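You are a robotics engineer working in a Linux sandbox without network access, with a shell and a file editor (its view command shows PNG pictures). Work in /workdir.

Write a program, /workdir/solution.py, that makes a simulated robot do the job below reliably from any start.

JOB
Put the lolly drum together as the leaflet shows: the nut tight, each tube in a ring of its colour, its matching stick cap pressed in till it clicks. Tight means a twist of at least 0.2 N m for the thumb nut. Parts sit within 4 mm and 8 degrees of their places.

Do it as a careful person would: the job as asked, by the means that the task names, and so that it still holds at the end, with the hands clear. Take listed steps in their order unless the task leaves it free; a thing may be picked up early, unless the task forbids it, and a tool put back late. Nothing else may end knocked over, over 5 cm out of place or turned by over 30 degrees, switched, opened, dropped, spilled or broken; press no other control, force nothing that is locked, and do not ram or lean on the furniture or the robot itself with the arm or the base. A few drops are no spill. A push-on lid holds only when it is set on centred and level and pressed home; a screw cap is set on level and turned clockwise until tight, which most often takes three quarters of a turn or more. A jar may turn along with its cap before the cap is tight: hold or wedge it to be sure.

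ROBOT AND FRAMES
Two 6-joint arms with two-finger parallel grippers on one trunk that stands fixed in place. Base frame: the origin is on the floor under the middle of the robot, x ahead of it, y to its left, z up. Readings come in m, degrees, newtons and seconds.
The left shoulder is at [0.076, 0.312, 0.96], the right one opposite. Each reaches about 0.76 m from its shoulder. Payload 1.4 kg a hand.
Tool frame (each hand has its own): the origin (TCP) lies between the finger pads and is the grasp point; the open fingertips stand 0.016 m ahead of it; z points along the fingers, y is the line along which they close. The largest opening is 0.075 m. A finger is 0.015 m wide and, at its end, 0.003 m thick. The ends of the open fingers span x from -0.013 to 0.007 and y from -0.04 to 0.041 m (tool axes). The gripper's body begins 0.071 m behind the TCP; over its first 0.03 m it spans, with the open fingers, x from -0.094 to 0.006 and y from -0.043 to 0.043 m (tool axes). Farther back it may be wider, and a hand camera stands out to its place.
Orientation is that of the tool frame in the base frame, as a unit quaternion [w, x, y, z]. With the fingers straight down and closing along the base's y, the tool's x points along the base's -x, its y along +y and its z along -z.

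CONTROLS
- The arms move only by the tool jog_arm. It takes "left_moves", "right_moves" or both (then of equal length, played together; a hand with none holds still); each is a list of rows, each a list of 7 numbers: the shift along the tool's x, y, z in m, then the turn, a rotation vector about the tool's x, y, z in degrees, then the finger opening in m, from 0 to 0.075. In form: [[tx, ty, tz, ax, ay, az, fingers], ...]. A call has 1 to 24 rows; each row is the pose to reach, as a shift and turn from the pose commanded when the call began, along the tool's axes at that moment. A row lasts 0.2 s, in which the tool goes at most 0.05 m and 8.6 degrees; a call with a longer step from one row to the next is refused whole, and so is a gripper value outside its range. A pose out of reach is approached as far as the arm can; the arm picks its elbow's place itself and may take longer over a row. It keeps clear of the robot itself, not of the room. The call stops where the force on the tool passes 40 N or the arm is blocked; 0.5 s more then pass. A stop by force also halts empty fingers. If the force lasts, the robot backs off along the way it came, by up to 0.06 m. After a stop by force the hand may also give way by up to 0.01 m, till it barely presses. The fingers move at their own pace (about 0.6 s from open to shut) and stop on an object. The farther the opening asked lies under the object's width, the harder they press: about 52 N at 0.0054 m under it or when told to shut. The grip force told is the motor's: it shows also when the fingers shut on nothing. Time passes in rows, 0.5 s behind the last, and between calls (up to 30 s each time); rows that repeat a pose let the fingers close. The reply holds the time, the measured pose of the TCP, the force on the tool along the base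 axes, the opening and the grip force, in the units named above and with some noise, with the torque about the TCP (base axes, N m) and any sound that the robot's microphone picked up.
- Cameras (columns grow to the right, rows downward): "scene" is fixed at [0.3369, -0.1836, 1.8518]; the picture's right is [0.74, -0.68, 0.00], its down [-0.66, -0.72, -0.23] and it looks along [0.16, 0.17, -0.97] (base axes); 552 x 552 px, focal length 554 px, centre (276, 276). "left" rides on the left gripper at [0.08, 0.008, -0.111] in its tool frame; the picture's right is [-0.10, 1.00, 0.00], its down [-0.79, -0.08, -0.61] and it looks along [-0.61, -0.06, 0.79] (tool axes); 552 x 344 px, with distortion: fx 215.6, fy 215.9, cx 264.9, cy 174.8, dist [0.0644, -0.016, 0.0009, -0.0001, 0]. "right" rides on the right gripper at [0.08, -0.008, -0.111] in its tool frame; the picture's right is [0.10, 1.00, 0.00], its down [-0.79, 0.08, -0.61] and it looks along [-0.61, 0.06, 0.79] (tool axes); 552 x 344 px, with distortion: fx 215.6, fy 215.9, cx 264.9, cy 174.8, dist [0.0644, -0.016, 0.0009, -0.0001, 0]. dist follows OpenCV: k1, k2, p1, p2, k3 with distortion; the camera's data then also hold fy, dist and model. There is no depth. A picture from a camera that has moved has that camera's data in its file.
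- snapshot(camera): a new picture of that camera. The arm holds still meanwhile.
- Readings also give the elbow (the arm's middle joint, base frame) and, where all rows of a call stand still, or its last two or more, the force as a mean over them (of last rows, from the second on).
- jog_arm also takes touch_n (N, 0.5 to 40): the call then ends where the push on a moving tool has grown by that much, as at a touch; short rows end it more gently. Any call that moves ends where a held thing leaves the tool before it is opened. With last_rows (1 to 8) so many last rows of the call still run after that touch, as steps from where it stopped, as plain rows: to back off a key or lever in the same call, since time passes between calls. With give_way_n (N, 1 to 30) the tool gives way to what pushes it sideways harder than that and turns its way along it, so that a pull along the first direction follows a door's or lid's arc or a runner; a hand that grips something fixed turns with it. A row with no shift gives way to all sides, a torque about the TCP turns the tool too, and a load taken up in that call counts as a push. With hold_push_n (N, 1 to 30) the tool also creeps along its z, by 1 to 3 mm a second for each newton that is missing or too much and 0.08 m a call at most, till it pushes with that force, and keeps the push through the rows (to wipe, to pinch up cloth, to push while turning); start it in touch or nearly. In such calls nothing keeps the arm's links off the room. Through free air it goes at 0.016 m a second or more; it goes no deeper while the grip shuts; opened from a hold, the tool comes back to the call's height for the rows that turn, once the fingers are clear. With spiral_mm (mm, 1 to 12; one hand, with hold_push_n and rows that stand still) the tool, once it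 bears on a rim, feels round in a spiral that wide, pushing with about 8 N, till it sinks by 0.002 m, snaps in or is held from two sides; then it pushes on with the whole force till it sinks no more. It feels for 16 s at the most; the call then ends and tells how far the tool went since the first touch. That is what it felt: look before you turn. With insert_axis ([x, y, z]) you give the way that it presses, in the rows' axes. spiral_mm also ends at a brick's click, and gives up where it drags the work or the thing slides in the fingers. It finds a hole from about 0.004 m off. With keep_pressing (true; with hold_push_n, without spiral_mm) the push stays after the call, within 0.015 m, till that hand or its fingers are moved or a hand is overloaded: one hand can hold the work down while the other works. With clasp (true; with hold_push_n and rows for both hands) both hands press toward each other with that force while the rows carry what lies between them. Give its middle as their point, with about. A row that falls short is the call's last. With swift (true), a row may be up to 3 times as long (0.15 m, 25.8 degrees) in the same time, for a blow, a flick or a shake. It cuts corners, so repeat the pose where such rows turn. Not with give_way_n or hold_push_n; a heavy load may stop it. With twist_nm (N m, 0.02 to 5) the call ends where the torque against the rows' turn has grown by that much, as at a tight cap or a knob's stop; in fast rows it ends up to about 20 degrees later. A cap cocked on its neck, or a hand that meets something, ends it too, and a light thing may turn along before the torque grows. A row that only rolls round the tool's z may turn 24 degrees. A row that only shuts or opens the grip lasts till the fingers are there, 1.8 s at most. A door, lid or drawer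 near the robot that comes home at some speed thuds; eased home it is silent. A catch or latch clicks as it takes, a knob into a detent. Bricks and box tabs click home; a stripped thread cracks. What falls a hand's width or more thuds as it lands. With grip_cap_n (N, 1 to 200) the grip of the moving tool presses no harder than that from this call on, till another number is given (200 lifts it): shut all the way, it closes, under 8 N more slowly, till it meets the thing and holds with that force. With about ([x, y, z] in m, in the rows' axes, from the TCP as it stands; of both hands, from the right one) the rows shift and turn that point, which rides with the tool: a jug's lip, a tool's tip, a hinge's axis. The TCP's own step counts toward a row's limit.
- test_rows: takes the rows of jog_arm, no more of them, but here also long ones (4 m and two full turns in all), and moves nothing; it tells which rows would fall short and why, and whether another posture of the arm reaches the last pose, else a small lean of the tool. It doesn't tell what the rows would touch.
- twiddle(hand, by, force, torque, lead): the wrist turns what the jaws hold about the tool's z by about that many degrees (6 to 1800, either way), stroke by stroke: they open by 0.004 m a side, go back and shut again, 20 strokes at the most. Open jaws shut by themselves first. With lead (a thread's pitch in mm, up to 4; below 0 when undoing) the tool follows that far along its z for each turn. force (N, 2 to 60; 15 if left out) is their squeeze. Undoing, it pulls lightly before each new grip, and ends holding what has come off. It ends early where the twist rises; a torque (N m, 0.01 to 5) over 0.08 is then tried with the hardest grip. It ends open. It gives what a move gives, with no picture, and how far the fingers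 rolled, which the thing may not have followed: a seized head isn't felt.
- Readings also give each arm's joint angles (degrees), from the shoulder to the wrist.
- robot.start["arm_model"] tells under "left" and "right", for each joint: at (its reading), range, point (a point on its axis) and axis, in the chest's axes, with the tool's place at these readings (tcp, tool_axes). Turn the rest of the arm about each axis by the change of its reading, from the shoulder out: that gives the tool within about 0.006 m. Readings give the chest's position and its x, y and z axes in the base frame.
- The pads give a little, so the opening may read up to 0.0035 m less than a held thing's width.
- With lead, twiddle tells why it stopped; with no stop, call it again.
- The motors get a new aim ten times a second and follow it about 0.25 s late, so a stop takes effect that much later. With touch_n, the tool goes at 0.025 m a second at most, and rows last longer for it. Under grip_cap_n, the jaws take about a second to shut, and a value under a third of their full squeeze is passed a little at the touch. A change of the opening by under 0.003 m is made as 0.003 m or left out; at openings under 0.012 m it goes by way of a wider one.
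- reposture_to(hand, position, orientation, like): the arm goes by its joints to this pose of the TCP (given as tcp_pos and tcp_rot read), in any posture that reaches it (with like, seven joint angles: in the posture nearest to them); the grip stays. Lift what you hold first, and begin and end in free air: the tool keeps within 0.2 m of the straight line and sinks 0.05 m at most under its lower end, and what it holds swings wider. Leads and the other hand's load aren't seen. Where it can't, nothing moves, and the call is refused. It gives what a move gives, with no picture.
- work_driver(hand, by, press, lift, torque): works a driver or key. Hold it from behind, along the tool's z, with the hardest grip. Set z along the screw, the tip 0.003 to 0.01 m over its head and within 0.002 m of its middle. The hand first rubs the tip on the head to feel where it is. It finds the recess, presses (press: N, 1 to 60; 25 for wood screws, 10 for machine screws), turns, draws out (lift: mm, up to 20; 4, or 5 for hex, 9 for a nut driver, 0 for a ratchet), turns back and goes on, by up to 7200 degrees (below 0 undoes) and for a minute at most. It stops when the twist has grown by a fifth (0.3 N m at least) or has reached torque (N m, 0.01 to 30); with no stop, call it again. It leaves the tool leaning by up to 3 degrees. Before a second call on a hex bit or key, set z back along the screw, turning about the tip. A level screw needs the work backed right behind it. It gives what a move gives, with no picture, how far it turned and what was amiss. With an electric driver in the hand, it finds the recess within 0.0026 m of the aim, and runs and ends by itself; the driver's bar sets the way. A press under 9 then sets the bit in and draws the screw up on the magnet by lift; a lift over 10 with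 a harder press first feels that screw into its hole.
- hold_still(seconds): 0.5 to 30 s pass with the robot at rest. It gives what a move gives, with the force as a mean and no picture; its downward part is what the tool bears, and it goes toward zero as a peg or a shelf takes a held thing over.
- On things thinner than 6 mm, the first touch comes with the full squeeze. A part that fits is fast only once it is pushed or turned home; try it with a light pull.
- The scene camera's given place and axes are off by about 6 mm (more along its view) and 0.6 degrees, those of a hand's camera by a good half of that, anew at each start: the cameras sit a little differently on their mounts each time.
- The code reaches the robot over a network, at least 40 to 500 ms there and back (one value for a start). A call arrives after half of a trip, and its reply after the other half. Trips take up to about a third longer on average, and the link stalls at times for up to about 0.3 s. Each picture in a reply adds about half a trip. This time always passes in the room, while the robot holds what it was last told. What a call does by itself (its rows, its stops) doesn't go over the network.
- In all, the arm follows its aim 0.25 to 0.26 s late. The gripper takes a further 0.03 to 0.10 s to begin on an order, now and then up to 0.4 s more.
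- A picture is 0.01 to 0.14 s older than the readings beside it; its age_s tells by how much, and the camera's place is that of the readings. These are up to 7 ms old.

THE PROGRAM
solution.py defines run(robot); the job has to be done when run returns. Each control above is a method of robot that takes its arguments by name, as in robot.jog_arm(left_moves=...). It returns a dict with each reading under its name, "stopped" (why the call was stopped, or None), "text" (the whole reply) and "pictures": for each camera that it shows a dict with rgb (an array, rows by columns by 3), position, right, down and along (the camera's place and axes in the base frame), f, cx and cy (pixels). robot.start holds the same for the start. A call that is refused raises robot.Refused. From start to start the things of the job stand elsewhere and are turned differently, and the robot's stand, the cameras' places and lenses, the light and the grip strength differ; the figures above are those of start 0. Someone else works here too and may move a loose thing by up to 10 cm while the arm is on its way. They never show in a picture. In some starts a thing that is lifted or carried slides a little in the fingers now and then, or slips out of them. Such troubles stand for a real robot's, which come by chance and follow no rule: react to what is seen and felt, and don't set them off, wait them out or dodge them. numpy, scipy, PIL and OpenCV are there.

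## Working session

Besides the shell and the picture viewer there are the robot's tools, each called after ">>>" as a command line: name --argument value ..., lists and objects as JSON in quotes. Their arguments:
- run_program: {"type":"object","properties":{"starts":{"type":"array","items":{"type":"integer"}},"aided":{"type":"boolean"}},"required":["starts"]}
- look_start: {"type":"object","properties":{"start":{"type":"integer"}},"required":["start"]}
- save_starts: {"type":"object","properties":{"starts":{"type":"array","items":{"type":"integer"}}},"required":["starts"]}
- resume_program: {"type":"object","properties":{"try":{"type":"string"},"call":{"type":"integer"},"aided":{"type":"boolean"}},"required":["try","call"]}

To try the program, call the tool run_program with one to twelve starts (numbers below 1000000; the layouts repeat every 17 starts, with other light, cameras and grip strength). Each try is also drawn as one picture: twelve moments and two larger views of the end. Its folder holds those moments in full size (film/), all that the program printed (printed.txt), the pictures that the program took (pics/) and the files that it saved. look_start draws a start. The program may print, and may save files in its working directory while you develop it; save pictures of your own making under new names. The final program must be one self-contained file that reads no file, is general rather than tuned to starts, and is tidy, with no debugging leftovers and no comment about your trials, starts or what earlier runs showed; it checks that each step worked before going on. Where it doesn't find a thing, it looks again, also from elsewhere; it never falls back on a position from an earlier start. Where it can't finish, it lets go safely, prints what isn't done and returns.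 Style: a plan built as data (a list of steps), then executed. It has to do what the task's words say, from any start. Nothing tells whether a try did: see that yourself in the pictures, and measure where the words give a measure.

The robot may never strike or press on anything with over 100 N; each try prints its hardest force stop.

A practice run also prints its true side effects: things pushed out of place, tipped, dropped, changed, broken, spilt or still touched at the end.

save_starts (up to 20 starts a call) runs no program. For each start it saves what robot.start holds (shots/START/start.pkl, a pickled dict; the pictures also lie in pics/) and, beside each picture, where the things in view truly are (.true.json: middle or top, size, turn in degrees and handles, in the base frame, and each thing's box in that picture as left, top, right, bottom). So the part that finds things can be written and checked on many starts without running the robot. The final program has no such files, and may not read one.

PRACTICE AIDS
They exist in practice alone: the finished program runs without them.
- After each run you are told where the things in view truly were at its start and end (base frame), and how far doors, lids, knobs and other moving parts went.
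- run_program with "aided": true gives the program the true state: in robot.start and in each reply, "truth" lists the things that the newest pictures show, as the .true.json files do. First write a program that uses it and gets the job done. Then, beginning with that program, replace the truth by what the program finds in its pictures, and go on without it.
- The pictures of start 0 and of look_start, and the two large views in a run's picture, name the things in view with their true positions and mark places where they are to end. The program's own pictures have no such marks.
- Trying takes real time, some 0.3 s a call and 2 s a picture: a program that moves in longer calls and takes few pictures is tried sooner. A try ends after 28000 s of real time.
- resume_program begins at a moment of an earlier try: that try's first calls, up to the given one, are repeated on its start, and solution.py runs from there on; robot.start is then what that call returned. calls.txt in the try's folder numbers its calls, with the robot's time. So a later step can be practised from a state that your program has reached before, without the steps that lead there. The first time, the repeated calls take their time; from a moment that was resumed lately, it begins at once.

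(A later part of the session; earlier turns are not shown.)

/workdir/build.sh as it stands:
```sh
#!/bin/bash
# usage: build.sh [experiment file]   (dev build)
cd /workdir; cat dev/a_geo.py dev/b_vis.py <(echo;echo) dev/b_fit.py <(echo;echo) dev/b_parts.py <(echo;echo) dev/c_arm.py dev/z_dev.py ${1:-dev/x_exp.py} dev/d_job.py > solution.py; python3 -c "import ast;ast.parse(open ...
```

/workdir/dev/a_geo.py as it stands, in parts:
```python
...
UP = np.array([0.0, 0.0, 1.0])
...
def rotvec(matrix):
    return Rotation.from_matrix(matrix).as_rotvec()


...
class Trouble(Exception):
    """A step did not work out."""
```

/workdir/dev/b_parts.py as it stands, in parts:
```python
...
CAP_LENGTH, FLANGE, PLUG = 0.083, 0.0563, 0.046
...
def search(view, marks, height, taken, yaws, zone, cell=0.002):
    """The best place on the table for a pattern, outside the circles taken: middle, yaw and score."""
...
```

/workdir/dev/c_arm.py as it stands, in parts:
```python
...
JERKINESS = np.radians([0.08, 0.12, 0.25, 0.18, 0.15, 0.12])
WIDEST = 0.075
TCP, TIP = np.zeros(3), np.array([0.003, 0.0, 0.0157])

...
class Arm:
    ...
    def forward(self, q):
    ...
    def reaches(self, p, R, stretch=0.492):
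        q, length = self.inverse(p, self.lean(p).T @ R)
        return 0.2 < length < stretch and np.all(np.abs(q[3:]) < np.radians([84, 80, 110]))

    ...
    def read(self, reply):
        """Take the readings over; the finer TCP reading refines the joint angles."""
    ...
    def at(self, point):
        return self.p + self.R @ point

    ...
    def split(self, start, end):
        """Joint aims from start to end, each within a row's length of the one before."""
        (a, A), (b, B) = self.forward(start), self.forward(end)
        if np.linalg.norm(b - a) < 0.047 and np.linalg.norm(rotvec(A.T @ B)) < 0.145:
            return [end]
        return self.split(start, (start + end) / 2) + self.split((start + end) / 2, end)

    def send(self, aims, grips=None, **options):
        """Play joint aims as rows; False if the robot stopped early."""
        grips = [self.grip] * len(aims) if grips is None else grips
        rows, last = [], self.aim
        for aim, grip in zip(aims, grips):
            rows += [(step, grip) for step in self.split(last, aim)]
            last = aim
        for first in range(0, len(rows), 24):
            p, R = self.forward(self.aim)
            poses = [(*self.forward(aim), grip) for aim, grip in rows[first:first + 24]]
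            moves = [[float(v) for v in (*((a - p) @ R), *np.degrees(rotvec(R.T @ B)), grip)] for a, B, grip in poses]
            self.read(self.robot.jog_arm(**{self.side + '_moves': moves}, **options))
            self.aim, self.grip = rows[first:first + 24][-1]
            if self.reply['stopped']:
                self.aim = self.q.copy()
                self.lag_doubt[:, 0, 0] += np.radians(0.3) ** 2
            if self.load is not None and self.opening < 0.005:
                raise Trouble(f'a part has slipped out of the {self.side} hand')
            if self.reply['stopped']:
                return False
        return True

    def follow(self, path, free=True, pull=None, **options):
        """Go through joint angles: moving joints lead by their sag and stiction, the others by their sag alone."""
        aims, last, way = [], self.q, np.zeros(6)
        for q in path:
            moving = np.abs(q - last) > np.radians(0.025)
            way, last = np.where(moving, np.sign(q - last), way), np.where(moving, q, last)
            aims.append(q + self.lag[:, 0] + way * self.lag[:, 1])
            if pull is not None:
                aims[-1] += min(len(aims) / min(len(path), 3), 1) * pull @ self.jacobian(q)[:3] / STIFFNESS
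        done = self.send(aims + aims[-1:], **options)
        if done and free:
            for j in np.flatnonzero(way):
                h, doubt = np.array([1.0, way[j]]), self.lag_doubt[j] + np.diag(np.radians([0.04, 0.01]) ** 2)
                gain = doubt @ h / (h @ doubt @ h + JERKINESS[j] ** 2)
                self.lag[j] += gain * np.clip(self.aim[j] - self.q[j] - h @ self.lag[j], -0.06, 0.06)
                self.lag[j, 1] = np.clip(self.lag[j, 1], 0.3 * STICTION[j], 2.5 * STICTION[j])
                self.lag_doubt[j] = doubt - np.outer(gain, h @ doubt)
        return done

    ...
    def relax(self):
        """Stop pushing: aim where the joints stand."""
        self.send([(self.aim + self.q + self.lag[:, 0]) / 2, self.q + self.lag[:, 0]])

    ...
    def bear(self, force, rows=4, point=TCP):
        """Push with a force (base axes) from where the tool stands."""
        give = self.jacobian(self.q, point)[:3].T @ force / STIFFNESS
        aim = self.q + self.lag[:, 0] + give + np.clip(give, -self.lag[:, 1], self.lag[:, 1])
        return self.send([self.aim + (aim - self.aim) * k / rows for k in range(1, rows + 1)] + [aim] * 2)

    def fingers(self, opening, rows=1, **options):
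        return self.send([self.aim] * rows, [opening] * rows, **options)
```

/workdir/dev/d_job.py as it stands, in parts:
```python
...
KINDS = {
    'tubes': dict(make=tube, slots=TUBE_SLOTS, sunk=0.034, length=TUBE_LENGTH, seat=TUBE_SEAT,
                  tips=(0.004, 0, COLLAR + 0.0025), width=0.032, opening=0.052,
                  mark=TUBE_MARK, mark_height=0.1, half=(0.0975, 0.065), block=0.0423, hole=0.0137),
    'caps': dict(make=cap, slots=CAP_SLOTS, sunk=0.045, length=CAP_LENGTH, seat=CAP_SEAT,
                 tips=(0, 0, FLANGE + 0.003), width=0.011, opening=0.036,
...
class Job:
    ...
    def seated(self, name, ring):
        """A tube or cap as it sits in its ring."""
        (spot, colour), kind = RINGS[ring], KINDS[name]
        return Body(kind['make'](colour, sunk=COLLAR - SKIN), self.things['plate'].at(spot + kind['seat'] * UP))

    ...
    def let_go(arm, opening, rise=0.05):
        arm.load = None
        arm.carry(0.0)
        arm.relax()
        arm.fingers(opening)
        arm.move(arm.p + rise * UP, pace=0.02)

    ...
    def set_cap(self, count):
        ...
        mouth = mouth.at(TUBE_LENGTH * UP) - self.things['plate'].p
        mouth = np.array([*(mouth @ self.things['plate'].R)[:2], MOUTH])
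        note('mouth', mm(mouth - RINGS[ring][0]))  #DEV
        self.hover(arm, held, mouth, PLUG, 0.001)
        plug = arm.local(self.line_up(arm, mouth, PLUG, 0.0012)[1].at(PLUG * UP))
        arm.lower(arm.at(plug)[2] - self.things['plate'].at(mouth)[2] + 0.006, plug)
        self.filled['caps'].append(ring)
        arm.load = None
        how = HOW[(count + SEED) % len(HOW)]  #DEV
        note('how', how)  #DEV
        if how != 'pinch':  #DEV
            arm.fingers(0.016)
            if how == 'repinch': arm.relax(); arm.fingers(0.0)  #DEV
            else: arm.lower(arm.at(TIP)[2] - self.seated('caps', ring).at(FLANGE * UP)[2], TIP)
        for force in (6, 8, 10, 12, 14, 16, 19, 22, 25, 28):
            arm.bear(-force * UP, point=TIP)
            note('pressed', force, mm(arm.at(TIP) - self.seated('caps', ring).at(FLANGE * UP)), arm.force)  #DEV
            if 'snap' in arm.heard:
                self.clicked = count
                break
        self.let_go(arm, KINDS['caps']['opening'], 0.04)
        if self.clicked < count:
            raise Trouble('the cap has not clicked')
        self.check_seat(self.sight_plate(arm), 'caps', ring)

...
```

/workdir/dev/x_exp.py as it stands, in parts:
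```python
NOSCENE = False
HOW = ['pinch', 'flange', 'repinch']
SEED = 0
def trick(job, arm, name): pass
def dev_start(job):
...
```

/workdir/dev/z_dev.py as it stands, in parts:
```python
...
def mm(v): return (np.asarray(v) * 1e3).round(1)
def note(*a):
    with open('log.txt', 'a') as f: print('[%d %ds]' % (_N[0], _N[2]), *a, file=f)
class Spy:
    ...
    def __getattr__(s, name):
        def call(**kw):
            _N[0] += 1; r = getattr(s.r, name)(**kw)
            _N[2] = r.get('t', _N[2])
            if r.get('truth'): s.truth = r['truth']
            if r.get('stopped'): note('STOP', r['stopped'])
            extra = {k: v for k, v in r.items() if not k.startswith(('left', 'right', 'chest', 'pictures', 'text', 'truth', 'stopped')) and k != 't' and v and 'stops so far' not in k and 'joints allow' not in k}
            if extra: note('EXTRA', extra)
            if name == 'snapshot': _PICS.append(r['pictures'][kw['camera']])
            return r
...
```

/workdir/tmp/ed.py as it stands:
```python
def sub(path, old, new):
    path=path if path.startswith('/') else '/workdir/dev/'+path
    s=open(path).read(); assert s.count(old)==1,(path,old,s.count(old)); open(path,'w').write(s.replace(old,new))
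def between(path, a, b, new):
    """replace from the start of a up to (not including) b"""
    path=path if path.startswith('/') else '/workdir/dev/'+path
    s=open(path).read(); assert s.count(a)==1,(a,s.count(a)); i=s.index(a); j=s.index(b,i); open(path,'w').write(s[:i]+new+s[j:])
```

```bash
cd /workdir && grep -l "203 410s. STOP" runs/*/log.txt; python3 - <<'E'
exec(open('/workdir/tmp/ed.py').read())
sub('c_arm.py',"WIDEST = 0.075\n","WRIST_RANGE = np.radians([87.0, 87.0, 117.0])\nWIDEST = 0.075\n")
sub('c_arm.py',"""        return 0.2 < length < stretch and np.all(np.abs(q[3:]) < np.radians([84, 80, 110]))""",
"""        return 0.2 < length < stretch and np.all(np.abs(q[3:]) < WRIST_RANGE - np.radians([3, 7, 7]))""")
between('c_arm.py',"    def send(self, aims","    def follow(",'''    def send(self, aims, grips=None, **options):
        """Play joint aims as rows; False if the robot stopped early or fell short."""
        grips = [self.grip] * len(aims) if grips is None else grips
        rows, last = [], self.aim
        for aim, grip in zip(aims, grips):
            aim = np.concatenate([aim[:3], np.clip(aim[3:], -WRIST_RANGE, WRIST_RANGE)])
            rows += [(step, grip) for step in self.split(last, aim)]
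            last = aim
        for first in range(0, len(rows), 24):
            p, R = self.forward(self.aim)
            poses = [(*self.forward(aim), grip) for aim, grip in rows[first:first + 24]]
            moves = [[float(v) for v in (*((a - p) @ R), *np.degrees(rotvec(R.T @ B)), grip)] for a, B, grip in poses]
            reply = self.robot.jog_arm(**{self.side + '_moves': moves}, **options)
            self.read(reply)
            self.aim, self.grip = rows[first:first + 24][-1]
            halted = reply['stopped'] or 'out of reach' in reply['text']
            if halted:
                self.aim = self.q.copy()
                self.lag_doubt[:, 0, 0] += np.radians(0.3) ** 2
                note('halted', self.side, mm(self.p), np.degrees(self.q))  #DEV
            elif np.linalg.norm(self.forward(self.aim)[0] - self.p) > 0.045 and self.force[2] < 6: note('FAR', mm(self.forward(self.aim)[0] - self.p))  #DEV
            if self.load is not None and self.opening < 0.005:
                raise Trouble(f'a part has slipped out of the {self.side} hand')
            if halted:
                return False
        return True

''')
between('d_job.py',"        how = HOW[","        self.let_go(arm, KINDS['caps']['opening'], 0.04)",'''        for most in (14, 20, 26, 29):
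            for force in range(8, most + 1, 3):
                pressing = arm.bear(-force * UP, point=TIP)
                note('pressed', force, most, mm(arm.at(TIP) - self.seated('caps', ring).at(FLANGE * UP)), arm.force)  #DEV
                if 'snap' in arm.heard or not pressing:
                    break
            if 'snap' in arm.heard:
                self.clicked = count
                break
            # A cap that is pushed askew jams; a fresh grip lets it right itself.
            arm.relax()
            arm.fingers(0.016)
            arm.relax()
            arm.fingers(0.0)
''')
sub('z_dev.py',"""            if extra: note('EXTRA', extra)""","""            extra.update({k: v for k, v in r.items() if k.startswith(('left ', 'right ')) and 'joints allow' not in k})
            if extra: note('EXTRA', extra)""")
sub('/workdir/tmp/sum.py',"""m=re.search(r'pressed (\\d+)',l)
        if m: f=m[1]+how;n+=1""","""m=re.search(r'pressed (\\d+) (\\d+)',l)
        if m: f=m[1]+'/'+m[2];n+=1
        if 'FAR' in l or 'halted' in l and 'left tool' in (ev or [''])[-1]: ev.append(re.sub(' +',' ',l.split('] ',1)[1])[:34])""")
open('/workdir/dev/x_exp.py','w').write('''NOSCENE = False
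def trick(job, arm, name): pass
def dev_start(job): return job, 0
''')
E
./build.sh; grep -n "relax" dev/*.py | grep -v "dev/e\|old"
```

```text
runs/015_start2/log.txt
unused in save_state {'keep'}
unused in trick {'job', 'arm', 'name'}
unused in choose {'heading'}
unused in survey {'body'}
unused in take_nut {'h'}
never used load_state
dev/c_arm.py:292:    def relax(self):
dev/d_job.py:261:        arm.relax()
dev/d_job.py:505:            arm.relax()
dev/d_job.py:623:            arm.relax()
dev/d_job.py:625:            arm.relax()
```

>>> run_program --starts '[25,31,33,34,35,36,37,38,39,40,41,42]' --aided true

```text
start 25: the program ran to its end; ended at 897 s after 542 calls; force stops 0; side effects: none; picture: runs/022_start25/film.png
truly, at the start (base frame, m): lolly drum middle [0.593, 0.045, 0.787], turned -102.0 degrees; drum plate middle [0.661, 0.301, 0.734], turned -91.0 degrees; red lolly tube middle [0.504, -0.136, 0.774], turned -69.0 degrees; green lolly tube middle [0.444, -0.159, 0.774], turned -69.0 degrees; orange lolly tube middle [0.527, -0.196, 0.774], turned -69.0 degrees; red lolly tube middle [0.49, -0.279, 0.774], turned -69.0 degrees; green lolly tube middle [0.55, -0.256, 0.774], turned -69.0 degrees; orange lolly tube middle [0.467, -0.219, 0.774], turned -69.0 degrees; thumb nut middle [0.431, 0.062, 0.728], turned -74.0 degrees; red stick cap middle [0.443, 0.209, 0.771], turned -95.0 degrees; green stick cap middle [0.499, 0.204, 0.771], turned -95.0 degrees; orange stick cap middle [0.452, 0.317, 0.771], turned -95.0 degrees; red stick cap middle [0.503, 0.258, 0.771], turned -95.0 degrees; green stick cap middle [0.447, 0.263, 0.771], turned -95.0 degrees; orange stick cap middle [0.508, 0.312, 0.771], turned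 -95.0 degrees; stick holder middle [0.475, 0.261, 0.747], turned -95.0 degrees
truly, at the end (base frame, m): lolly drum middle [0.47, 0.03, 0.787], turned -103.0 degrees; drum plate middle [0.47, 0.029, 0.826], turned -103.0 degrees; red lolly tube middle [0.455, -0.034, 0.792], turned -25.0 degrees; green lolly tube middle [0.519, -0.016, 0.792], turned -58.0 degrees; orange lolly tube middle [0.406, 0.011, 0.792], turned -39.0 degrees; red lolly tube middle [0.484, 0.095, 0.792], turned -30.0 degrees; green lolly tube middle [0.422, 0.075, 0.792], turned -5.0 degrees; orange lolly tube middle [0.533, 0.049, 0.792], turned -1.0 degrees; thumb nut middle [0.47, 0.03, 0.848], turned -117.0 degrees; red stick cap middle [0.455, -0.034, 0.828], turned -121.0 degrees; green stick cap middle [0.422, 0.075, 0.828], turned -112.0 degrees; orange stick cap middle [0.533, 0.049, 0.828], turned -128.0 degrees; red stick cap middle [0.484, 0.095, 0.828], turned -115.0 degrees; green stick cap middle [0.519, -0.016, 0.828], turned -126.0 degrees; orange stick cap middle [0.406, 0.011, 0.828], turned -139.0 degrees; stick holder middle [0.475, 0.261, 0.747], turned -95.0 degrees
The lolly drum is put together.

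start 31: the program ran to its end; ended at 836 s after 537 calls; force stops 0; side effects: none; picture: runs/022_start31/film.png
truly, at the start (base frame, m): lolly drum middle [0.602, 0.047, 0.787], turned -79.0 degrees; drum plate middle [0.656, 0.281, 0.734], turned -92.0 degrees; red lolly tube middle [0.535, -0.121, 0.774], turned -94.0 degrees; green lolly tube middle [0.471, -0.117, 0.774], turned -94.0 degrees; orange lolly tube middle [0.531, -0.185, 0.774], turned -94.0 degrees; red lolly tube middle [0.463, -0.245, 0.774], turned -94.0 degrees; green lolly tube middle [0.527, -0.249, 0.774], turned -94.0 degrees; orange lolly tube middle [0.467, -0.181, 0.774], turned -94.0 degrees; thumb nut middle [0.429, -0.029, 0.728], turned -85.0 degrees; red stick cap middle [0.441, 0.247, 0.771], turned -99.0 degrees; green stick cap middle [0.496, 0.239, 0.771], turned -99.0 degrees; orange stick cap middle [0.457, 0.354, 0.771], turned -99.0 degrees; red stick cap middle [0.504, 0.292, 0.771], turned -99.0 degrees; green stick cap middle [0.449, 0.301, 0.771], turned -99.0 degrees; orange stick cap middle [0.512, 0.346, 0.771], turned -99.0 degrees; stick holder middle [0.476, 0.297, 0.747], turned -99.0 degrees
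truly, at the end (base frame, m): lolly drum middle [0.481, 0.055, 0.787], turned -71.0 degrees; drum plate middle [0.481, 0.055, 0.826], turned -71.0 degrees; red lolly tube middle [0.502, -0.007, 0.792], turned -100.0 degrees; green lolly tube middle [0.545, 0.042, 0.792], turned -91.0 degrees; orange lolly tube middle [0.436, 0.006, 0.792], turned -69.0 degrees; red lolly tube middle [0.459, 0.118, 0.792], turned -58.0 degrees; green lolly tube middle [0.416, 0.069, 0.792], turned -76.0 degrees; orange lolly tube middle [0.524, 0.105, 0.792], turned -101.0 degrees; thumb nut middle [0.481, 0.055, 0.848], turned -83.0 degrees; red stick cap middle [0.502, -0.007, 0.828], turned -125.0 degrees; green stick cap middle [0.416, 0.069, 0.828], turned -125.0 degrees; orange stick cap middle [0.524, 0.105, 0.828], turned -130.0 degrees; red stick cap middle [0.459, 0.118, 0.828], turned -161.0 degrees; green stick cap middle [0.545, 0.042, 0.828], turned -171.0 degrees; orange stick cap middle [0.436, 0.006, 0.828], turned -179.0 degrees; stick holder middle [0.476, 0.296, 0.747], turned -99.0 degrees
The lolly drum is put together.

start 33: the program ran to its end; ended at 867 s after 575 calls; force stops 0; side effects: none; picture: runs/022_start33/film.png
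truly, at the start (base frame, m): lolly drum middle [0.597, 0.048, 0.787], turned -96.0 degrees; drum plate middle [0.634, 0.328, 0.734], turned -90.0 degrees; red lolly tube middle [0.498, -0.154, 0.774], turned -91.0 degrees; green lolly tube middle [0.434, -0.153, 0.774], turned -91.0 degrees; orange lolly tube middle [0.497, -0.218, 0.774], turned -91.0 degrees; red lolly tube middle [0.432, -0.281, 0.774], turned -91.0 degrees; green lolly tube middle [0.496, -0.282, 0.774], turned -91.0 degrees; orange lolly tube middle [0.433, -0.217, 0.774], turned -91.0 degrees; thumb nut middle [0.446, -0.031, 0.728], turned -110.0 degrees; red stick cap middle [0.43, 0.215, 0.771], turned -93.0 degrees; green stick cap middle [0.486, 0.212, 0.771], turned -93.0 degrees; orange stick cap middle [0.435, 0.323, 0.771], turned -93.0 degrees; red stick cap middle [0.489, 0.266, 0.771], turned -93.0 degrees; green stick cap middle [0.433, 0.269, 0.771], turned -93.0 degrees; orange stick cap middle [0.491, 0.32, 0.771], turned -93.0 degrees; stick holder middle [0.461, 0.268, 0.747], turned -93.0 degrees
truly, at the end (base frame, m): lolly drum middle [0.478, -0.003, 0.787], turned -96.0 degrees; drum plate middle [0.477, -0.004, 0.826], turned -95.0 degrees; red lolly tube middle [0.471, -0.069, 0.792], turned -101.0 degrees; green lolly tube middle [0.532, -0.042, 0.792], turned -105.0 degrees; orange lolly tube middle [0.416, -0.032, 0.792], turned -72.0 degrees; red lolly tube middle [0.483, 0.062, 0.792], turned -53.0 degrees; green lolly tube middle [0.423, 0.035, 0.792], turned -28.0 degrees; orange lolly tube middle [0.538, 0.024, 0.792], turned -106.0 degrees; thumb nut middle [0.478, -0.003, 0.848], turned -131.0 degrees; red stick cap middle [0.471, -0.069, 0.828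], turned -119.0 degrees; green stick cap middle [0.423, 0.035, 0.828], turned -114.0 degrees; orange stick cap middle [0.538, 0.024, 0.828], turned -127.0 degrees; red stick cap middle [0.483, 0.062, 0.828], turned -117.0 degrees; green stick cap middle [0.532, -0.042, 0.828], turned -121.0 degrees; orange stick cap middle [0.416, -0.032, 0.828], turned -138.0 degrees; stick holder middle [0.461, 0.268, 0.747], turned -93.0 degrees
The lolly drum is put together.

start 34: the program ran to its end; ended at 844 s after 543 calls; force stops 0; side effects: none; picture: runs/022_start34/film.png
truly, at the start (base frame, m): lolly drum middle [0.617, 0.057, 0.787], turned -85.0 degrees; drum plate middle [0.658, 0.321, 0.734], turned -99.0 degrees; red lolly tube middle [0.501, -0.102, 0.774], turned -83.0 degrees; green lolly tube middle [0.438, -0.11, 0.774], turned -83.0 degrees; orange lolly tube middle [0.509, -0.166, 0.774], turned -83.0 degrees; red lolly tube middle [0.452, -0.237, 0.774], turned -83.0 degrees; green lolly tube middle [0.516, -0.23, 0.774], turned -83.0 degrees; orange lolly tube middle [0.445, -0.173, 0.774], turned -83.0 degrees; thumb nut middle [0.446, 0.043, 0.728], turned -113.0 degrees; red stick cap middle [0.449, 0.217, 0.771], turned -84.0 degrees; green stick cap middle [0.505, 0.223, 0.771], turned -84.0 degrees; orange stick cap middle [0.438, 0.324, 0.771], turned -84.0 degrees; red stick cap middle [0.499, 0.277, 0.771], turned -84.0 degrees; green stick cap middle [0.443, 0.271, 0.771], turned -84.0 degrees; orange stick cap middle [0.493, 0.33, 0.771], turned -84.0 degrees; stick holder middle [0.471, 0.274, 0.747], turned -84.0 degrees
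truly, at the end (base frame, m): lolly drum middle [0.488, 0.055, 0.787], turned -84.0 degrees; drum plate middle [0.489, 0.054, 0.826], turned -84.0 degrees; red lolly tube middle [0.496, -0.011, 0.792], turned -73.0 degrees; green lolly tube middle [0.549, 0.028, 0.792], turned -105.0 degrees; orange lolly tube middle [0.436, 0.016, 0.792], turned -60.0 degrees; red lolly tube middle [0.482, 0.12, 0.792], turned -28.0 degrees; green lolly tube middle [0.429, 0.082, 0.792], turned -25.0 degrees; orange lolly tube middle [0.543, 0.094, 0.792], turned -100.0 degrees; thumb nut middle [0.488, 0.055, 0.848], turned -154.0 degrees; red stick cap middle [0.496, -0.011, 0.828], turned -110.0 degrees; green stick cap middle [0.429, 0.082, 0.828], turned -105.0 degrees; orange stick cap middle [0.543, 0.094, 0.828], turned -111.0 degrees; red stick cap middle [0.482, 0.12, 0.828], turned -75.0 degrees; green stick cap middle [0.549, 0.028, 0.828], turned -56.0 degrees; orange stick cap middle [0.436, 0.016, 0.828], turned -162.0 degrees; stick holder middle [0.471, 0.274, 0.747], turned -84.0 degrees
The lolly drum is put together.

start 35: the program ran to its end; ended at 935 s after 542 calls; force stops 0; side effects: none; picture: runs/022_start35/film.png
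truly, at the start (base frame, m): lolly drum middle [0.618, 0.05, 0.787], turned -102.0 degrees; drum plate middle [0.675, 0.307, 0.734], turned -85.0 degrees; red lolly tube middle [0.542, -0.152, 0.774], turned -110.0 degrees; green lolly tube middle [0.482, -0.13, 0.774], turned -110.0 degrees; orange lolly tube middle [0.52, -0.212, 0.774], turned -110.0 degrees; red lolly tube middle [0.438, -0.25, 0.774], turned -110.0 degrees; green lolly tube middle [0.498, -0.272, 0.774], turned -110.0 degrees; orange lolly tube middle [0.46, -0.19, 0.774], turned -110.0 degrees; thumb nut middle [0.465, -0.016, 0.728], turned -66.0 degrees; red stick cap middle [0.458, 0.214, 0.771], turned -76.0 degrees; green stick cap middle [0.513, 0.227, 0.771], turned -76.0 degrees; orange stick cap middle [0.432, 0.319, 0.771], turned -76.0 degrees; red stick cap middle [0.499, 0.28, 0.771], turned -76.0 degrees; green stick cap middle [0.445, 0.266, 0.771], turned -76.0 degrees; orange stick cap middle [0.486, 0.332, 0.771], turned -76.0 degrees; tube holder middle [0.49, -0.201, 0.74], turned -110.0 degrees
truly, at the end (base frame, m): lolly drum middle [0.476, 0.022, 0.787], turned -104.0 degrees; drum plate middle [0.475, 0.022, 0.826], turned -104.0 degrees; red lolly tube middle [0.458, -0.042, 0.792], turned -87.0 degrees; green lolly tube middle [0.428, 0.068, 0.792], turned -87.0 degrees; orange lolly tube middle [0.413, 0.005, 0.792], turned -79.0 degrees; red lolly tube middle [0.492, 0.085, 0.792], turned -75.0 degrees; green lolly tube middle [0.522, -0.024, 0.792], turned -76.0 degrees; orange lolly tube middle [0.539, 0.04, 0.792], turned -105.0 degrees; thumb nut middle [0.476, 0.022, 0.848], turned -66.0 degrees; red stick cap middle [0.458, -0.042, 0.828], turned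 -104.0 degrees; green stick cap middle [0.428, 0.068, 0.828], turned -99.0 degrees; orange stick cap middle [0.539, 0.04, 0.828], turned -105.0 degrees; red stick cap middle [0.492, 0.085, 0.828], turned -69.0 degrees; green stick cap middle [0.522, -0.024, 0.828], turned -42.0 degrees; orange stick cap middle [0.413, 0.005, 0.828], turned -118.0 degrees; stick holder middle [0.472, 0.273, 0.747], turned -76.0 degrees
The lolly drum is put together.

start 36: the program ran to its end; ended at 898 s after 576 calls; force stops 0; side effects: none; picture: runs/022_start36/film.png
truly, at the start (base frame, m): lolly drum middle [0.606, 0.043, 0.787], turned -99.0 degrees; drum plate middle [0.661, 0.316, 0.734], turned -81.0 degrees; red lolly tube middle [0.548, -0.146, 0.774], turned -108.0 degrees; green lolly tube middle [0.487, -0.126, 0.774], turned -108.0 degrees; orange lolly tube middle [0.529, -0.207, 0.774], turned -108.0 degrees; red lolly tube middle [0.448, -0.248, 0.774], turned -108.0 degrees; green lolly tube middle [0.509, -0.268, 0.774], turned -108.0 degrees; orange lolly tube middle [0.468, -0.187, 0.774], turned -108.0 degrees; thumb nut middle [0.416, 0.021, 0.728], turned -84.0 degrees; red stick cap middle [0.437, 0.245, 0.771], turned -92.0 degrees; green stick cap middle [0.493, 0.242, 0.771], turned -92.0 degrees; orange stick cap middle [0.442, 0.353, 0.771], turned -92.0 degrees; red stick cap middle [0.495, 0.296, 0.771], turned -92.0 degrees; green stick cap middle [0.439, 0.299, 0.771], turned -92.0 degrees; orange stick cap middle [0.498, 0.35, 0.771], turned -92.0 degrees; stick holder middle [0.467, 0.298, 0.747], turned -92.0 degrees
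truly, at the end (base frame, m): lolly drum middle [0.471, 0.046, 0.787], turned -97.0 degrees; drum plate middle [0.471, 0.046, 0.826], turned -97.0 degrees; red lolly tube middle [0.463, -0.02, 0.792], turned -90.0 degrees; green lolly tube middle [0.417, 0.086, 0.792], turned -82.0 degrees; orange lolly tube middle [0.41, 0.02, 0.792], turned -80.0 degrees; red lolly tube middle [0.479, 0.112, 0.792], turned -70.0 degrees; green lolly tube middle [0.525, 0.007, 0.792], turned -70.0 degrees; orange lolly tube middle [0.532, 0.072, 0.792], turned -102.0 degrees; thumb nut middle [0.471, 0.046, 0.848], turned -97.0 degrees; red stick cap middle [0.463, -0.02, 0.828], turned -121.0 degrees; green stick cap middle [0.417, 0.086, 0.828], turned -116.0 degrees; orange stick cap middle [0.532, 0.072, 0.828], turned -125.0 degrees; red stick cap middle [0.479, 0.112, 0.828], turned -160.0 degrees; green stick cap middle [0.525, 0.007, 0.828], turned -137.0 degrees; orange stick cap middle [0.41, 0.02, 0.828], turned -138.0 degrees; stick holder middle [0.467, 0.298, 0.747], turned -92.0 degrees
The lolly drum is put together.

start 37: the program ran to its end; ended at 938 s after 550 calls; force stops 0; side effects: none; picture: runs/022_start37/film.png
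truly, at the start (base frame, m): lolly drum middle [0.6, 0.047, 0.787], turned -79.0 degrees; drum plate middle [0.654, 0.309, 0.734], turned -96.0 degrees; red lolly tube middle [0.623, -0.158, 0.774], turned -122.0 degrees; green lolly tube middle [0.569, -0.124, 0.774], turned -122.0 degrees; orange lolly tube middle [0.59, -0.212, 0.774], turned -122.0 degrees; red lolly tube middle [0.501, -0.232, 0.774], turned -122.0 degrees; green lolly tube middle [0.556, -0.266, 0.774], turned -122.0 degrees; orange lolly tube middle [0.535, -0.178, 0.774], turned -122.0 degrees; thumb nut middle [0.418, -0.076, 0.728], turned -104.0 degrees; red stick cap middle [0.433, 0.232, 0.771], turned -93.0 degrees; green stick cap middle [0.489, 0.229, 0.771], turned -93.0 degrees; orange stick cap middle [0.44, 0.34, 0.771], turned -93.0 degrees; red stick cap middle [0.492, 0.283, 0.771], turned -93.0 degrees; green stick cap middle [0.436, 0.286, 0.771], turned -93.0 degrees; orange stick cap middle [0.495, 0.337, 0.771], turned -93.0 degrees; stick holder middle [0.464, 0.284, 0.747], turned -93.0 degrees
truly, at the end (base frame, m): lolly drum middle [0.473, 0.013, 0.787], turned -83.0 degrees; drum plate middle [0.472, 0.012, 0.826], turned -83.0 degrees; red lolly tube middle [0.48, -0.052, 0.792], turned -109.0 degrees; green lolly tube middle [0.411, 0.038, 0.792], turned -97.0 degrees; orange lolly tube middle [0.419, -0.027, 0.792], turned -95.0 degrees; red lolly tube middle [0.464, 0.077, 0.792], turned -88.0 degrees; green lolly tube middle [0.534, -0.014, 0.792], turned -98.0 degrees; orange lolly tube middle [0.525, 0.052, 0.792], turned -108.0 degrees; thumb nut middle [0.473, 0.013, 0.848], turned -106.0 degrees; red stick cap middle [0.48, -0.052, 0.828], turned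 -122.0 degrees; green stick cap middle [0.411, 0.038, 0.828], turned -121.0 degrees; orange stick cap middle [0.525, 0.052, 0.828], turned -129.0 degrees; red stick cap middle [0.464, 0.077, 0.828], turned -165.0 degrees; green stick cap middle [0.534, -0.014, 0.828], turned -123.0 degrees; orange stick cap middle [0.419, -0.027, 0.828], turned 174.0 degrees; stick holder middle [0.464, 0.284, 0.747], turned -94.0 degrees
The lolly drum is put together.

start 38: the program ran to its end; ended at 982 s after 587 calls; force stops 0; side effects: none; picture: runs/022_start38/film.png
truly, at the start (base frame, m): lolly drum middle [0.596, 0.031, 0.787], turned -92.0 degrees; drum plate middle [0.666, 0.283, 0.734], turned -92.0 degrees; red lolly tube middle [0.522, -0.158, 0.774], turned -96.0 degrees; green lolly tube middle [0.458, -0.151, 0.774], turned -96.0 degrees; orange lolly tube middle [0.515, -0.221, 0.774], turned -96.0 degrees; red lolly tube middle [0.444, -0.278, 0.774], turned -96.0 degrees; green lolly tube middle [0.508, -0.285, 0.774], turned -96.0 degrees; orange lolly tube middle [0.451, -0.215, 0.774], turned -96.0 degrees; thumb nut middle [0.425, 0.033, 0.728], turned -69.0 degrees; red stick cap middle [0.451, 0.213, 0.771], turned -88.0 degrees; green stick cap middle [0.507, 0.215, 0.771], turned -88.0 degrees; orange stick cap middle [0.448, 0.321, 0.771], turned -88.0 degrees; red stick cap middle [0.506, 0.269, 0.771], turned -88.0 degrees; green stick cap middle [0.45, 0.267, 0.771], turned -88.0 degrees; orange stick cap middle [0.504, 0.323, 0.771], turned -88.0 degrees; stick holder middle [0.478, 0.268, 0.747], turned -88.0 degrees
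truly, at the end (base frame, m): lolly drum middle [0.476, -0.008, 0.787], turned -99.0 degrees; drum plate middle [0.476, -0.008, 0.826], turned -96.0 degrees; red lolly tube middle [0.47, -0.074, 0.792], turned -104.0 degrees; green lolly tube middle [0.53, -0.048, 0.792], turned -110.0 degrees; orange lolly tube middle [0.416, -0.034, 0.792], turned -71.0 degrees; red lolly tube middle [0.484, 0.058, 0.792], turned -59.0 degrees; green lolly tube middle [0.423, 0.032, 0.792], turned -78.0 degrees; orange lolly tube middle [0.537, 0.019, 0.792], turned -105.0 degrees; thumb nut middle [0.476, -0.008, 0.848], turned -92.0 degrees; red stick cap middle [0.47, -0.074, 0.828], turned -118.0 degrees; green stick cap middle [0.423, 0.032, 0.828], turned -109.0 degrees; orange stick cap middle [0.537, 0.019, 0.828], turned -122.0 degrees; red stick cap middle [0.484, 0.058, 0.828], turned -68.0 degrees; green stick cap middle [0.53, -0.048, 0.828], turned -127.0 degrees; orange stick cap middle [0.416, -0.034, 0.828], turned -137.0 degrees; stick holder middle [0.478, 0.268, 0.747], turned -88.0 degrees
The lolly drum is put together.

start 39: the program ran to its end; ended at 872 s after 549 calls; force stops 0; side effects: none; picture: runs/022_start39/film.png
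truly, at the start (base frame, m): lolly drum middle [0.568, 0.042, 0.787], turned -89.0 degrees; drum plate middle [0.658, 0.266, 0.734], turned -88.0 degrees; red lolly tube middle [0.512, -0.151, 0.774], turned -73.0 degrees; green lolly tube middle [0.451, -0.17, 0.774], turned -73.0 degrees; orange lolly tube middle [0.531, -0.213, 0.774], turned -73.0 degrees; red lolly tube middle [0.489, -0.293, 0.774], turned -73.0 degrees; green lolly tube middle [0.55, -0.274, 0.774], turned -73.0 degrees; orange lolly tube middle [0.47, -0.231, 0.774], turned -73.0 degrees; thumb nut middle [0.432, 0.05, 0.728], turned -114.0 degrees; red stick cap middle [0.433, 0.2, 0.771], turned -103.0 degrees; green stick cap middle [0.488, 0.187, 0.771], turned -103.0 degrees; orange stick cap middle [0.458, 0.305, 0.771], turned -103.0 degrees; red stick cap middle [0.5, 0.24, 0.771], turned -103.0 degrees; green stick cap middle [0.446, 0.253, 0.771], turned -103.0 degrees; orange stick cap middle [0.513, 0.292, 0.771], turned -103.0 degrees; stick holder middle [0.473, 0.246, 0.747], turned -103.0 degrees
truly, at the end (base frame, m): lolly drum middle [0.476, 0.0, 0.787], turned -93.0 degrees; drum plate middle [0.476, 0.0, 0.826], turned -90.0 degrees; red lolly tube middle [0.476, -0.066, 0.792], turned -99.0 degrees; green lolly tube middle [0.534, -0.033, 0.792], turned -70.0 degrees; orange lolly tube middle [0.418, -0.033, 0.792], turned -45.0 degrees; red lolly tube middle [0.476, 0.066, 0.792], turned -34.0 degrees; green lolly tube middle [0.419, 0.033, 0.792], turned -25.0 degrees; orange lolly tube middle [0.534, 0.033, 0.792], turned -10.0 degrees; thumb nut middle [0.476, 0.0, 0.848], turned -170.0 degrees; red stick cap middle [0.476, -0.066, 0.828], turned -129.0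 degrees; green stick cap middle [0.419, 0.033, 0.828], turned -125.0 degrees; orange stick cap middle [0.534, 0.033, 0.828], turned -135.0 degrees; red stick cap middle [0.476, 0.066, 0.828], turned -169.0 degrees; green stick cap middle [0.534, -0.033, 0.828], turned -126.0 degrees; orange stick cap middle [0.418, -0.033, 0.828], turned 178.0 degrees; stick holder middle [0.473, 0.246, 0.747], turned -103.0 degrees
The lolly drum is put together.

start 40: the program ran to its end; ended at 959 s after 589 calls; force stops 0; side effects: none; picture: runs/022_start40/film.png
truly, at the start (base frame, m): lolly drum middle [0.608, 0.041, 0.787], turned -97.0 degrees; drum plate middle [0.668, 0.284, 0.734], turned -93.0 degrees; red lolly tube middle [0.543, -0.159, 0.774], turned -107.0 degrees; green lolly tube middle [0.482, -0.141, 0.774], turned -107.0 degrees; orange lolly tube middle [0.524, -0.221, 0.774], turned -107.0 degrees; red lolly tube middle [0.444, -0.263, 0.774], turned -107.0 degrees; green lolly tube middle [0.505, -0.282, 0.774], turned -107.0 degrees; orange lolly tube middle [0.463, -0.202, 0.774], turned -107.0 degrees; thumb nut middle [0.464, -0.062, 0.728], turned -100.0 degrees; red stick cap middle [0.448, 0.222, 0.771], turned -92.0 degrees; green stick cap middle [0.504, 0.22, 0.771], turned -92.0 degrees; orange stick cap middle [0.452, 0.33, 0.771], turned -92.0 degrees; red stick cap middle [0.506, 0.274, 0.771], turned -92.0 degrees; green stick cap middle [0.45, 0.276, 0.771], turned -92.0 degrees; orange stick cap middle [0.508, 0.328, 0.771], turned -92.0 degrees; stick holder middle [0.478, 0.275, 0.747], turned -92.0 degrees
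truly, at the end (base frame, m): lolly drum middle [0.476, 0.008, 0.787], turned -97.0 degrees; drum plate middle [0.475, 0.008, 0.826], turned -96.0 degrees; red lolly tube middle [0.468, -0.057, 0.792], turned -110.0 degrees; green lolly tube middle [0.421, 0.047, 0.792], turned -85.0 degrees; orange lolly tube middle [0.415, -0.019, 0.792], turned -78.0 degrees; red lolly tube middle [0.483, 0.074, 0.792], turned -71.0 degrees; green lolly tube middle [0.53, -0.031, 0.792], turned -113.0 degrees; orange lolly tube middle [0.536, 0.035, 0.792], turned -88.0 degrees; thumb nut middle [0.476, 0.008, 0.848], turned -98.0 degrees; red stick cap middle [0.468, -0.057, 0.828], turned -121.0 degrees; green stick cap middle [0.421, 0.047, 0.828], turned -116.0 degrees; orange stick cap middle [0.536, 0.035, 0.828], turned -126.0 degrees; red stick cap middle [0.483, 0.074, 0.828], turned -101.0 degrees; green stick cap middle [0.53, -0.031, 0.828], turned -124.0 degrees; orange stick cap middle [0.415, -0.019, 0.828], turned -114.0 degrees; stick holder middle [0.478, 0.275, 0.747], turned -92.0 degrees
Trying to put tube 1 in a ring of its colour: a part has slipped out of the right hand.
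The lolly drum is put together.

start 41: the program ran to its end; ended at 127 s after 76 calls; force stops 0; side effects: none; picture: runs/022_start41/film.png
truly, at the start (base frame, m): lolly drum middle [0.589, 0.055, 0.787], turned -84.0 degrees; drum plate middle [0.664, 0.293, 0.734], turned -89.0 degrees; red lolly tube middle [0.531, -0.14, 0.774], turned -71.0 degrees; green lolly tube middle [0.471, -0.16, 0.774], turned -71.0 degrees; orange lolly tube middle [0.552, -0.2, 0.774], turned -71.0 degrees; red lolly tube middle [0.512, -0.281, 0.774], turned -71.0 degrees; green lolly tube middle [0.572, -0.261, 0.774], turned -71.0 degrees; orange lolly tube middle [0.491, -0.221, 0.774], turned -71.0 degrees; thumb nut middle [0.424, 0.028, 0.728], turned -70.0 degrees; red stick cap middle [0.441, 0.219, 0.771], turned -100.0 degrees; green stick cap middle [0.496, 0.21, 0.771], turned -100.0 degrees; orange stick cap middle [0.46, 0.326, 0.771], turned -100.0 degrees; red stick cap middle [0.506, 0.263, 0.771], turned -100.0 degrees; green stick cap middle [0.45, 0.273, 0.771], turned -100.0 degrees; orange stick cap middle [0.515, 0.316, 0.771], turned -100.0 degrees; stick holder middle [0.478, 0.268, 0.747], turned -100.0 degrees
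truly, at the end (base frame, m): lolly drum middle [0.589, 0.055, 0.787], turned -84.0 degrees; drum plate middle [0.59, 0.056, 0.826], turned -83.0 degrees; red lolly tube middle [0.531, -0.14, 0.774], turned -71.0 degrees; green lolly tube middle [0.471, -0.16, 0.774], turned -71.0 degrees; orange lolly tube middle [0.552, -0.2, 0.774], turned -71.0 degrees; red lolly tube middle [0.512, -0.281, 0.774], turned -71.0 degrees; green lolly tube middle [0.572, -0.261, 0.774], turned -71.0 degrees; orange lolly tube middle [0.491, -0.221, 0.774], turned -71.0 degrees; thumb nut middle [0.472, 0.049, 0.728], turned -68.0 degrees; red stick cap middle [0.441, 0.219, 0.771], turned -100.0 degrees; green stick cap middle [0.496, 0.21, 0.771], turned -100.0 degrees; orange stick cap middle [0.46, 0.326, 0.771], turned -100.0 degrees; red stick cap middle [0.506, 0.263, 0.771], turned -100.0 degrees; green stick cap middle [0.45, 0.273, 0.771], turned -100.0 degrees; orange stick cap middle [0.515, 0.316, 0.771], turned -100.0 degrees; stick holder middle [0.478, 0.268, 0.747], turned -100.0 degrees
Trying to pick up the nut: a thing does not show where it was expected.
Trying to pick up the nut: a thing does not show where it was expected.
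Trying to pick up the nut: a thing does not show where it was expected.
Trying to pick up the nut: a thing does not show where it was expected.
Trying to pick up the nut: a thing does not show where it was expected.
Not done: pick up the nut; draw the drum within reach of both hands; set the nut on the stud; tighten the nut; put tube 1 in a ring of its colour; put tube 2 in a ring of its colour; put tube 3 in a ring of its colour; put tube 4 in a ring of its colour; put tube 5 in a ring of its colour; put tube 6 in a ring of its colour; press stick cap 1 into a tube of its colour; press stick cap 2 into a tube of its colour; press stick cap 3 into a tube of its colour; press stick cap 4 into a tube of its colour; press stick cap 5 into a tube of its colour; press stick cap 6 into a tube of its colour.

start 42: the program ran to its end; ended at 942 s after 551 calls; force stops 0; side effects: none; picture: runs/022_start42/film.png
truly, at the start (base frame, m): lolly drum middle [0.593, 0.045, 0.787], turned -102.0 degrees; drum plate middle [0.661, 0.301, 0.734], turned -91.0 degrees; red lolly tube middle [0.504, -0.136, 0.774], turned -69.0 degrees; green lolly tube middle [0.444, -0.159, 0.774], turned -69.0 degrees; orange lolly tube middle [0.527, -0.196, 0.774], turned -69.0 degrees; red lolly tube middle [0.49, -0.279, 0.774], turned -69.0 degrees; green lolly tube middle [0.55, -0.256, 0.774], turned -69.0 degrees; orange lolly tube middle [0.467, -0.219, 0.774], turned -69.0 degrees; thumb nut middle [0.431, 0.062, 0.728], turned -74.0 degrees; red stick cap middle [0.443, 0.209, 0.771], turned -95.0 degrees; green stick cap middle [0.499, 0.204, 0.771], turned -95.0 degrees; orange stick cap middle [0.452, 0.317, 0.771], turned -95.0 degrees; red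 stick cap middle [0.503, 0.258, 0.771], turned -95.0 degrees; green stick cap middle [0.447, 0.263, 0.771], turned -95.0 degrees; orange stick cap middle [0.508, 0.312, 0.771], turned -95.0 degrees; stick holder middle [0.475, 0.261, 0.747], turned -95.0 degrees
truly, at the end (base frame, m): lolly drum middle [0.474, 0.04, 0.787], turned -115.0 degrees; drum plate middle [0.474, 0.04, 0.826], turned -115.0 degrees; red lolly tube middle [0.445, -0.02, 0.792], turned -52.0 degrees; green lolly tube middle [0.436, 0.094, 0.792], turned -43.0 degrees; orange lolly tube middle [0.408, 0.034, 0.792], turned -16.0 degrees; red lolly tube middle [0.502, 0.099, 0.792], turned 6.0 degrees; green lolly tube middle [0.511, -0.014, 0.792], turned -16.0 degrees; orange lolly tube middle [0.54, 0.045, 0.792], turned -1.0 degrees; thumb nut middle [0.474, 0.04, 0.848], turned -130.0 degrees; red stick cap middle [0.445, -0.02, 0.828], turned -119.0 degrees; green stick cap middle [0.436, 0.094, 0.828], turned -110.0 degrees; orange stick cap middle [0.54, 0.045, 0.828], turned -125.0 degrees; red stick cap middle [0.502, 0.099, 0.828], turned -114.0 degrees; green stick cap middle [0.511, -0.014, 0.828], turned -125.0 degrees; orange stick cap middle [0.408, 0.034, 0.828], turned -136.0 degrees; stick holder middle [0.475, 0.261, 0.747], turned -95.0 degrees
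The lolly drum is put together.
```

```bash
cd /workdir && python3 tmp/sum.py 022
```

```text
## 25 snaps 6 F 23/26,23/26,14/14,14/14,20/20,23/26 cap 0.5 0.6 -0.5 -0.5 -0.5 -0.0 | tube 0.7 0.5 0.0 0.5 0.7 1.3 | landings 14 | strokes 14 tw 4 9 28 51 gap -0.6
     FAR [-53.1 -0.6 -28.7]
     slid s6@200(1.6,-0.,4.5;0.5)
## 31 snaps 6 F 14/14,14/14,23/26,11/14,14/14,14/14 cap -0.1 0.0 0.4 -0.9 -0.4 -0.5 | tube 0.2 -0.1 0.2 0.3 0.7 0.5 | landings 13 | strokes 14 tw 9 11 22 81 gap -1.0
     FAR [-54.4 4.1 -26.5]
     slid s14@420(1.8,-0.7,4.2;0.3)
## 33 snaps 6 F 20/29,11/14,14/14,11/14,17/20,11/14 cap 0.1 0.2 -0.1 -0.2 0.2 -0.9 | tube 0.6 0.4 0.3 0.7 0.1 0.6 | landings 14 | strokes 17 tw 11 13 25 58 gap -0.5
     FAR [-44.4 -15.6 -30.9] ; 388/s12:STOP  6 left: arm was blocked ; 397/s12:STOP  6 left: arm was blocked
## 34 snaps 6 F 11/14,11/14,20/20,11/14,14/14,11/14 cap 0.4 0.1 0.8 0.8 0.6 0.4 | tube -0.1 -0.3 0.5 0.7 0.2 0.9 | landings 13 | strokes 14 tw 9 10 8 49 gap -1.1
     FAR [14.4 -5.7 45.6] ; FAR [15.4 -5.8 43.9] ; FAR [14.7 -5.6 48.6] ; FAR [-49.2 5.3 -26.6]
## 35 snaps 6 F 14/14,20/20,11/14,11/14,11/14,26/26 cap -0.4 0.3 -0.6 0.3 0.4 -0.5 | tube 0.4 0.1 0.6 0.4 0.1 1.1 | landings 14 | strokes 16 tw 7 7 11 52 gap -0.4
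     FAR [-47.6 -1.4 -31. ]
## 36 snaps 6 F 14/14,11/14,17/20,26/26,20/20,20/20 cap 0.4 0.7 0.0 0.5 -0.1 -0.5 | tube 0.6 0.5 0.2 0.2 0.5 0.9 | landings 14 | strokes 14 tw 8 6 9 61 gap -0.9
     FAR [-51.5 8. -25.3]
## 37 snaps 6 F 26/26,11/14,11/14,11/14,23/26,11/14 cap 0.8 -0.2 0.4 0.1 0.2 -0.5 | tube 0.3 -0.2 -0.2 -0.3 -0.0 0.7 | landings 14 | strokes 15 tw 10 9 9 56 gap -0.5
     FAR [-51.7 -9. -32.2] ; 384/s12:STOP  6 left: arm was blocked
     slid s16@490(1.5,0.4,4.4;1.0)
## 38 snaps 6 F 20/20,17/20,20/20,26/26,14/14,20/20 cap 0.4 0.1 0.0 0.2 -0.2 -1.0 | tube 0.2 0.4 0.5 0.2 0.2 1.5 | landings 13 | strokes 17 tw 7 8 40 64 gap -0.7
     FAR [-45. -8.9 -25.4]
## 39 snaps 6 F 17/20,11/14,17/20,11/14,23/26,20/20 cap 0.3 -0.2 0.6 -0.8 -0.2 -0.4 | tube 0.4 0.8 0.4 0.6 0.6 0.4 | landings 13 | strokes 16 tw 13 5 17 47 gap -0.4
     FAR [-47.8 -11.9 -24.4]
     slid s10@308(4.9,0.,-0.1;4.0)
## 40 snaps 6 F 26/26,14/14,14/14,17/20,8/14,14/14 cap 0.2 -0.4 -0.0 0.6 0.2 -1.3 | tube 0.5 0.4 0.3 0.8 -0.4 1.0 | landings 13 | strokes 16 tw 13 9 13 67 gap -0.4
     FAR [-46.7 -4.6 -26.1] ; 218/s6:STOP  6 right: held thing left tool ; halted right [ 460. -200.1 865.9]  ; 218/s6:a part has slipped out of @set_tube>bring>fetch>lift>move>follow>send ; 239:from side [-0. -0.3 -0.9] 0.7 0.61 T [-11.3 -22.8 78. ] tilt 1 ; 415/s12:STOP  5 left: arm was blocked
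## 41 snaps 0 F  cap | tube | landings 0 | strokes 0 tw gap None
     40/s2:a thing does not show wher@take_nut>locate ; 48/s2:a thing does not show wher@take_nut>locate ; 56/s2:a thing does not show wher@take_nut>locate ; 64/s2:a thing does not show wher@take_nut>locate ; 72/s2:a thing does not show wher@take_nut>locate
## 42 snaps 6 F 11/14,11/14,23/26,23/26,26/26,20/20 cap -0.4 -0.0 -0.6 0.3 -0.2 -0.4 | tube 0.4 0.2 0.2 0.3 1.1 0.3 | landings 13 | strokes 14 tw 10 9 35 62 gap -0.5
     FAR [-55.3 2.2 -26.4]
```

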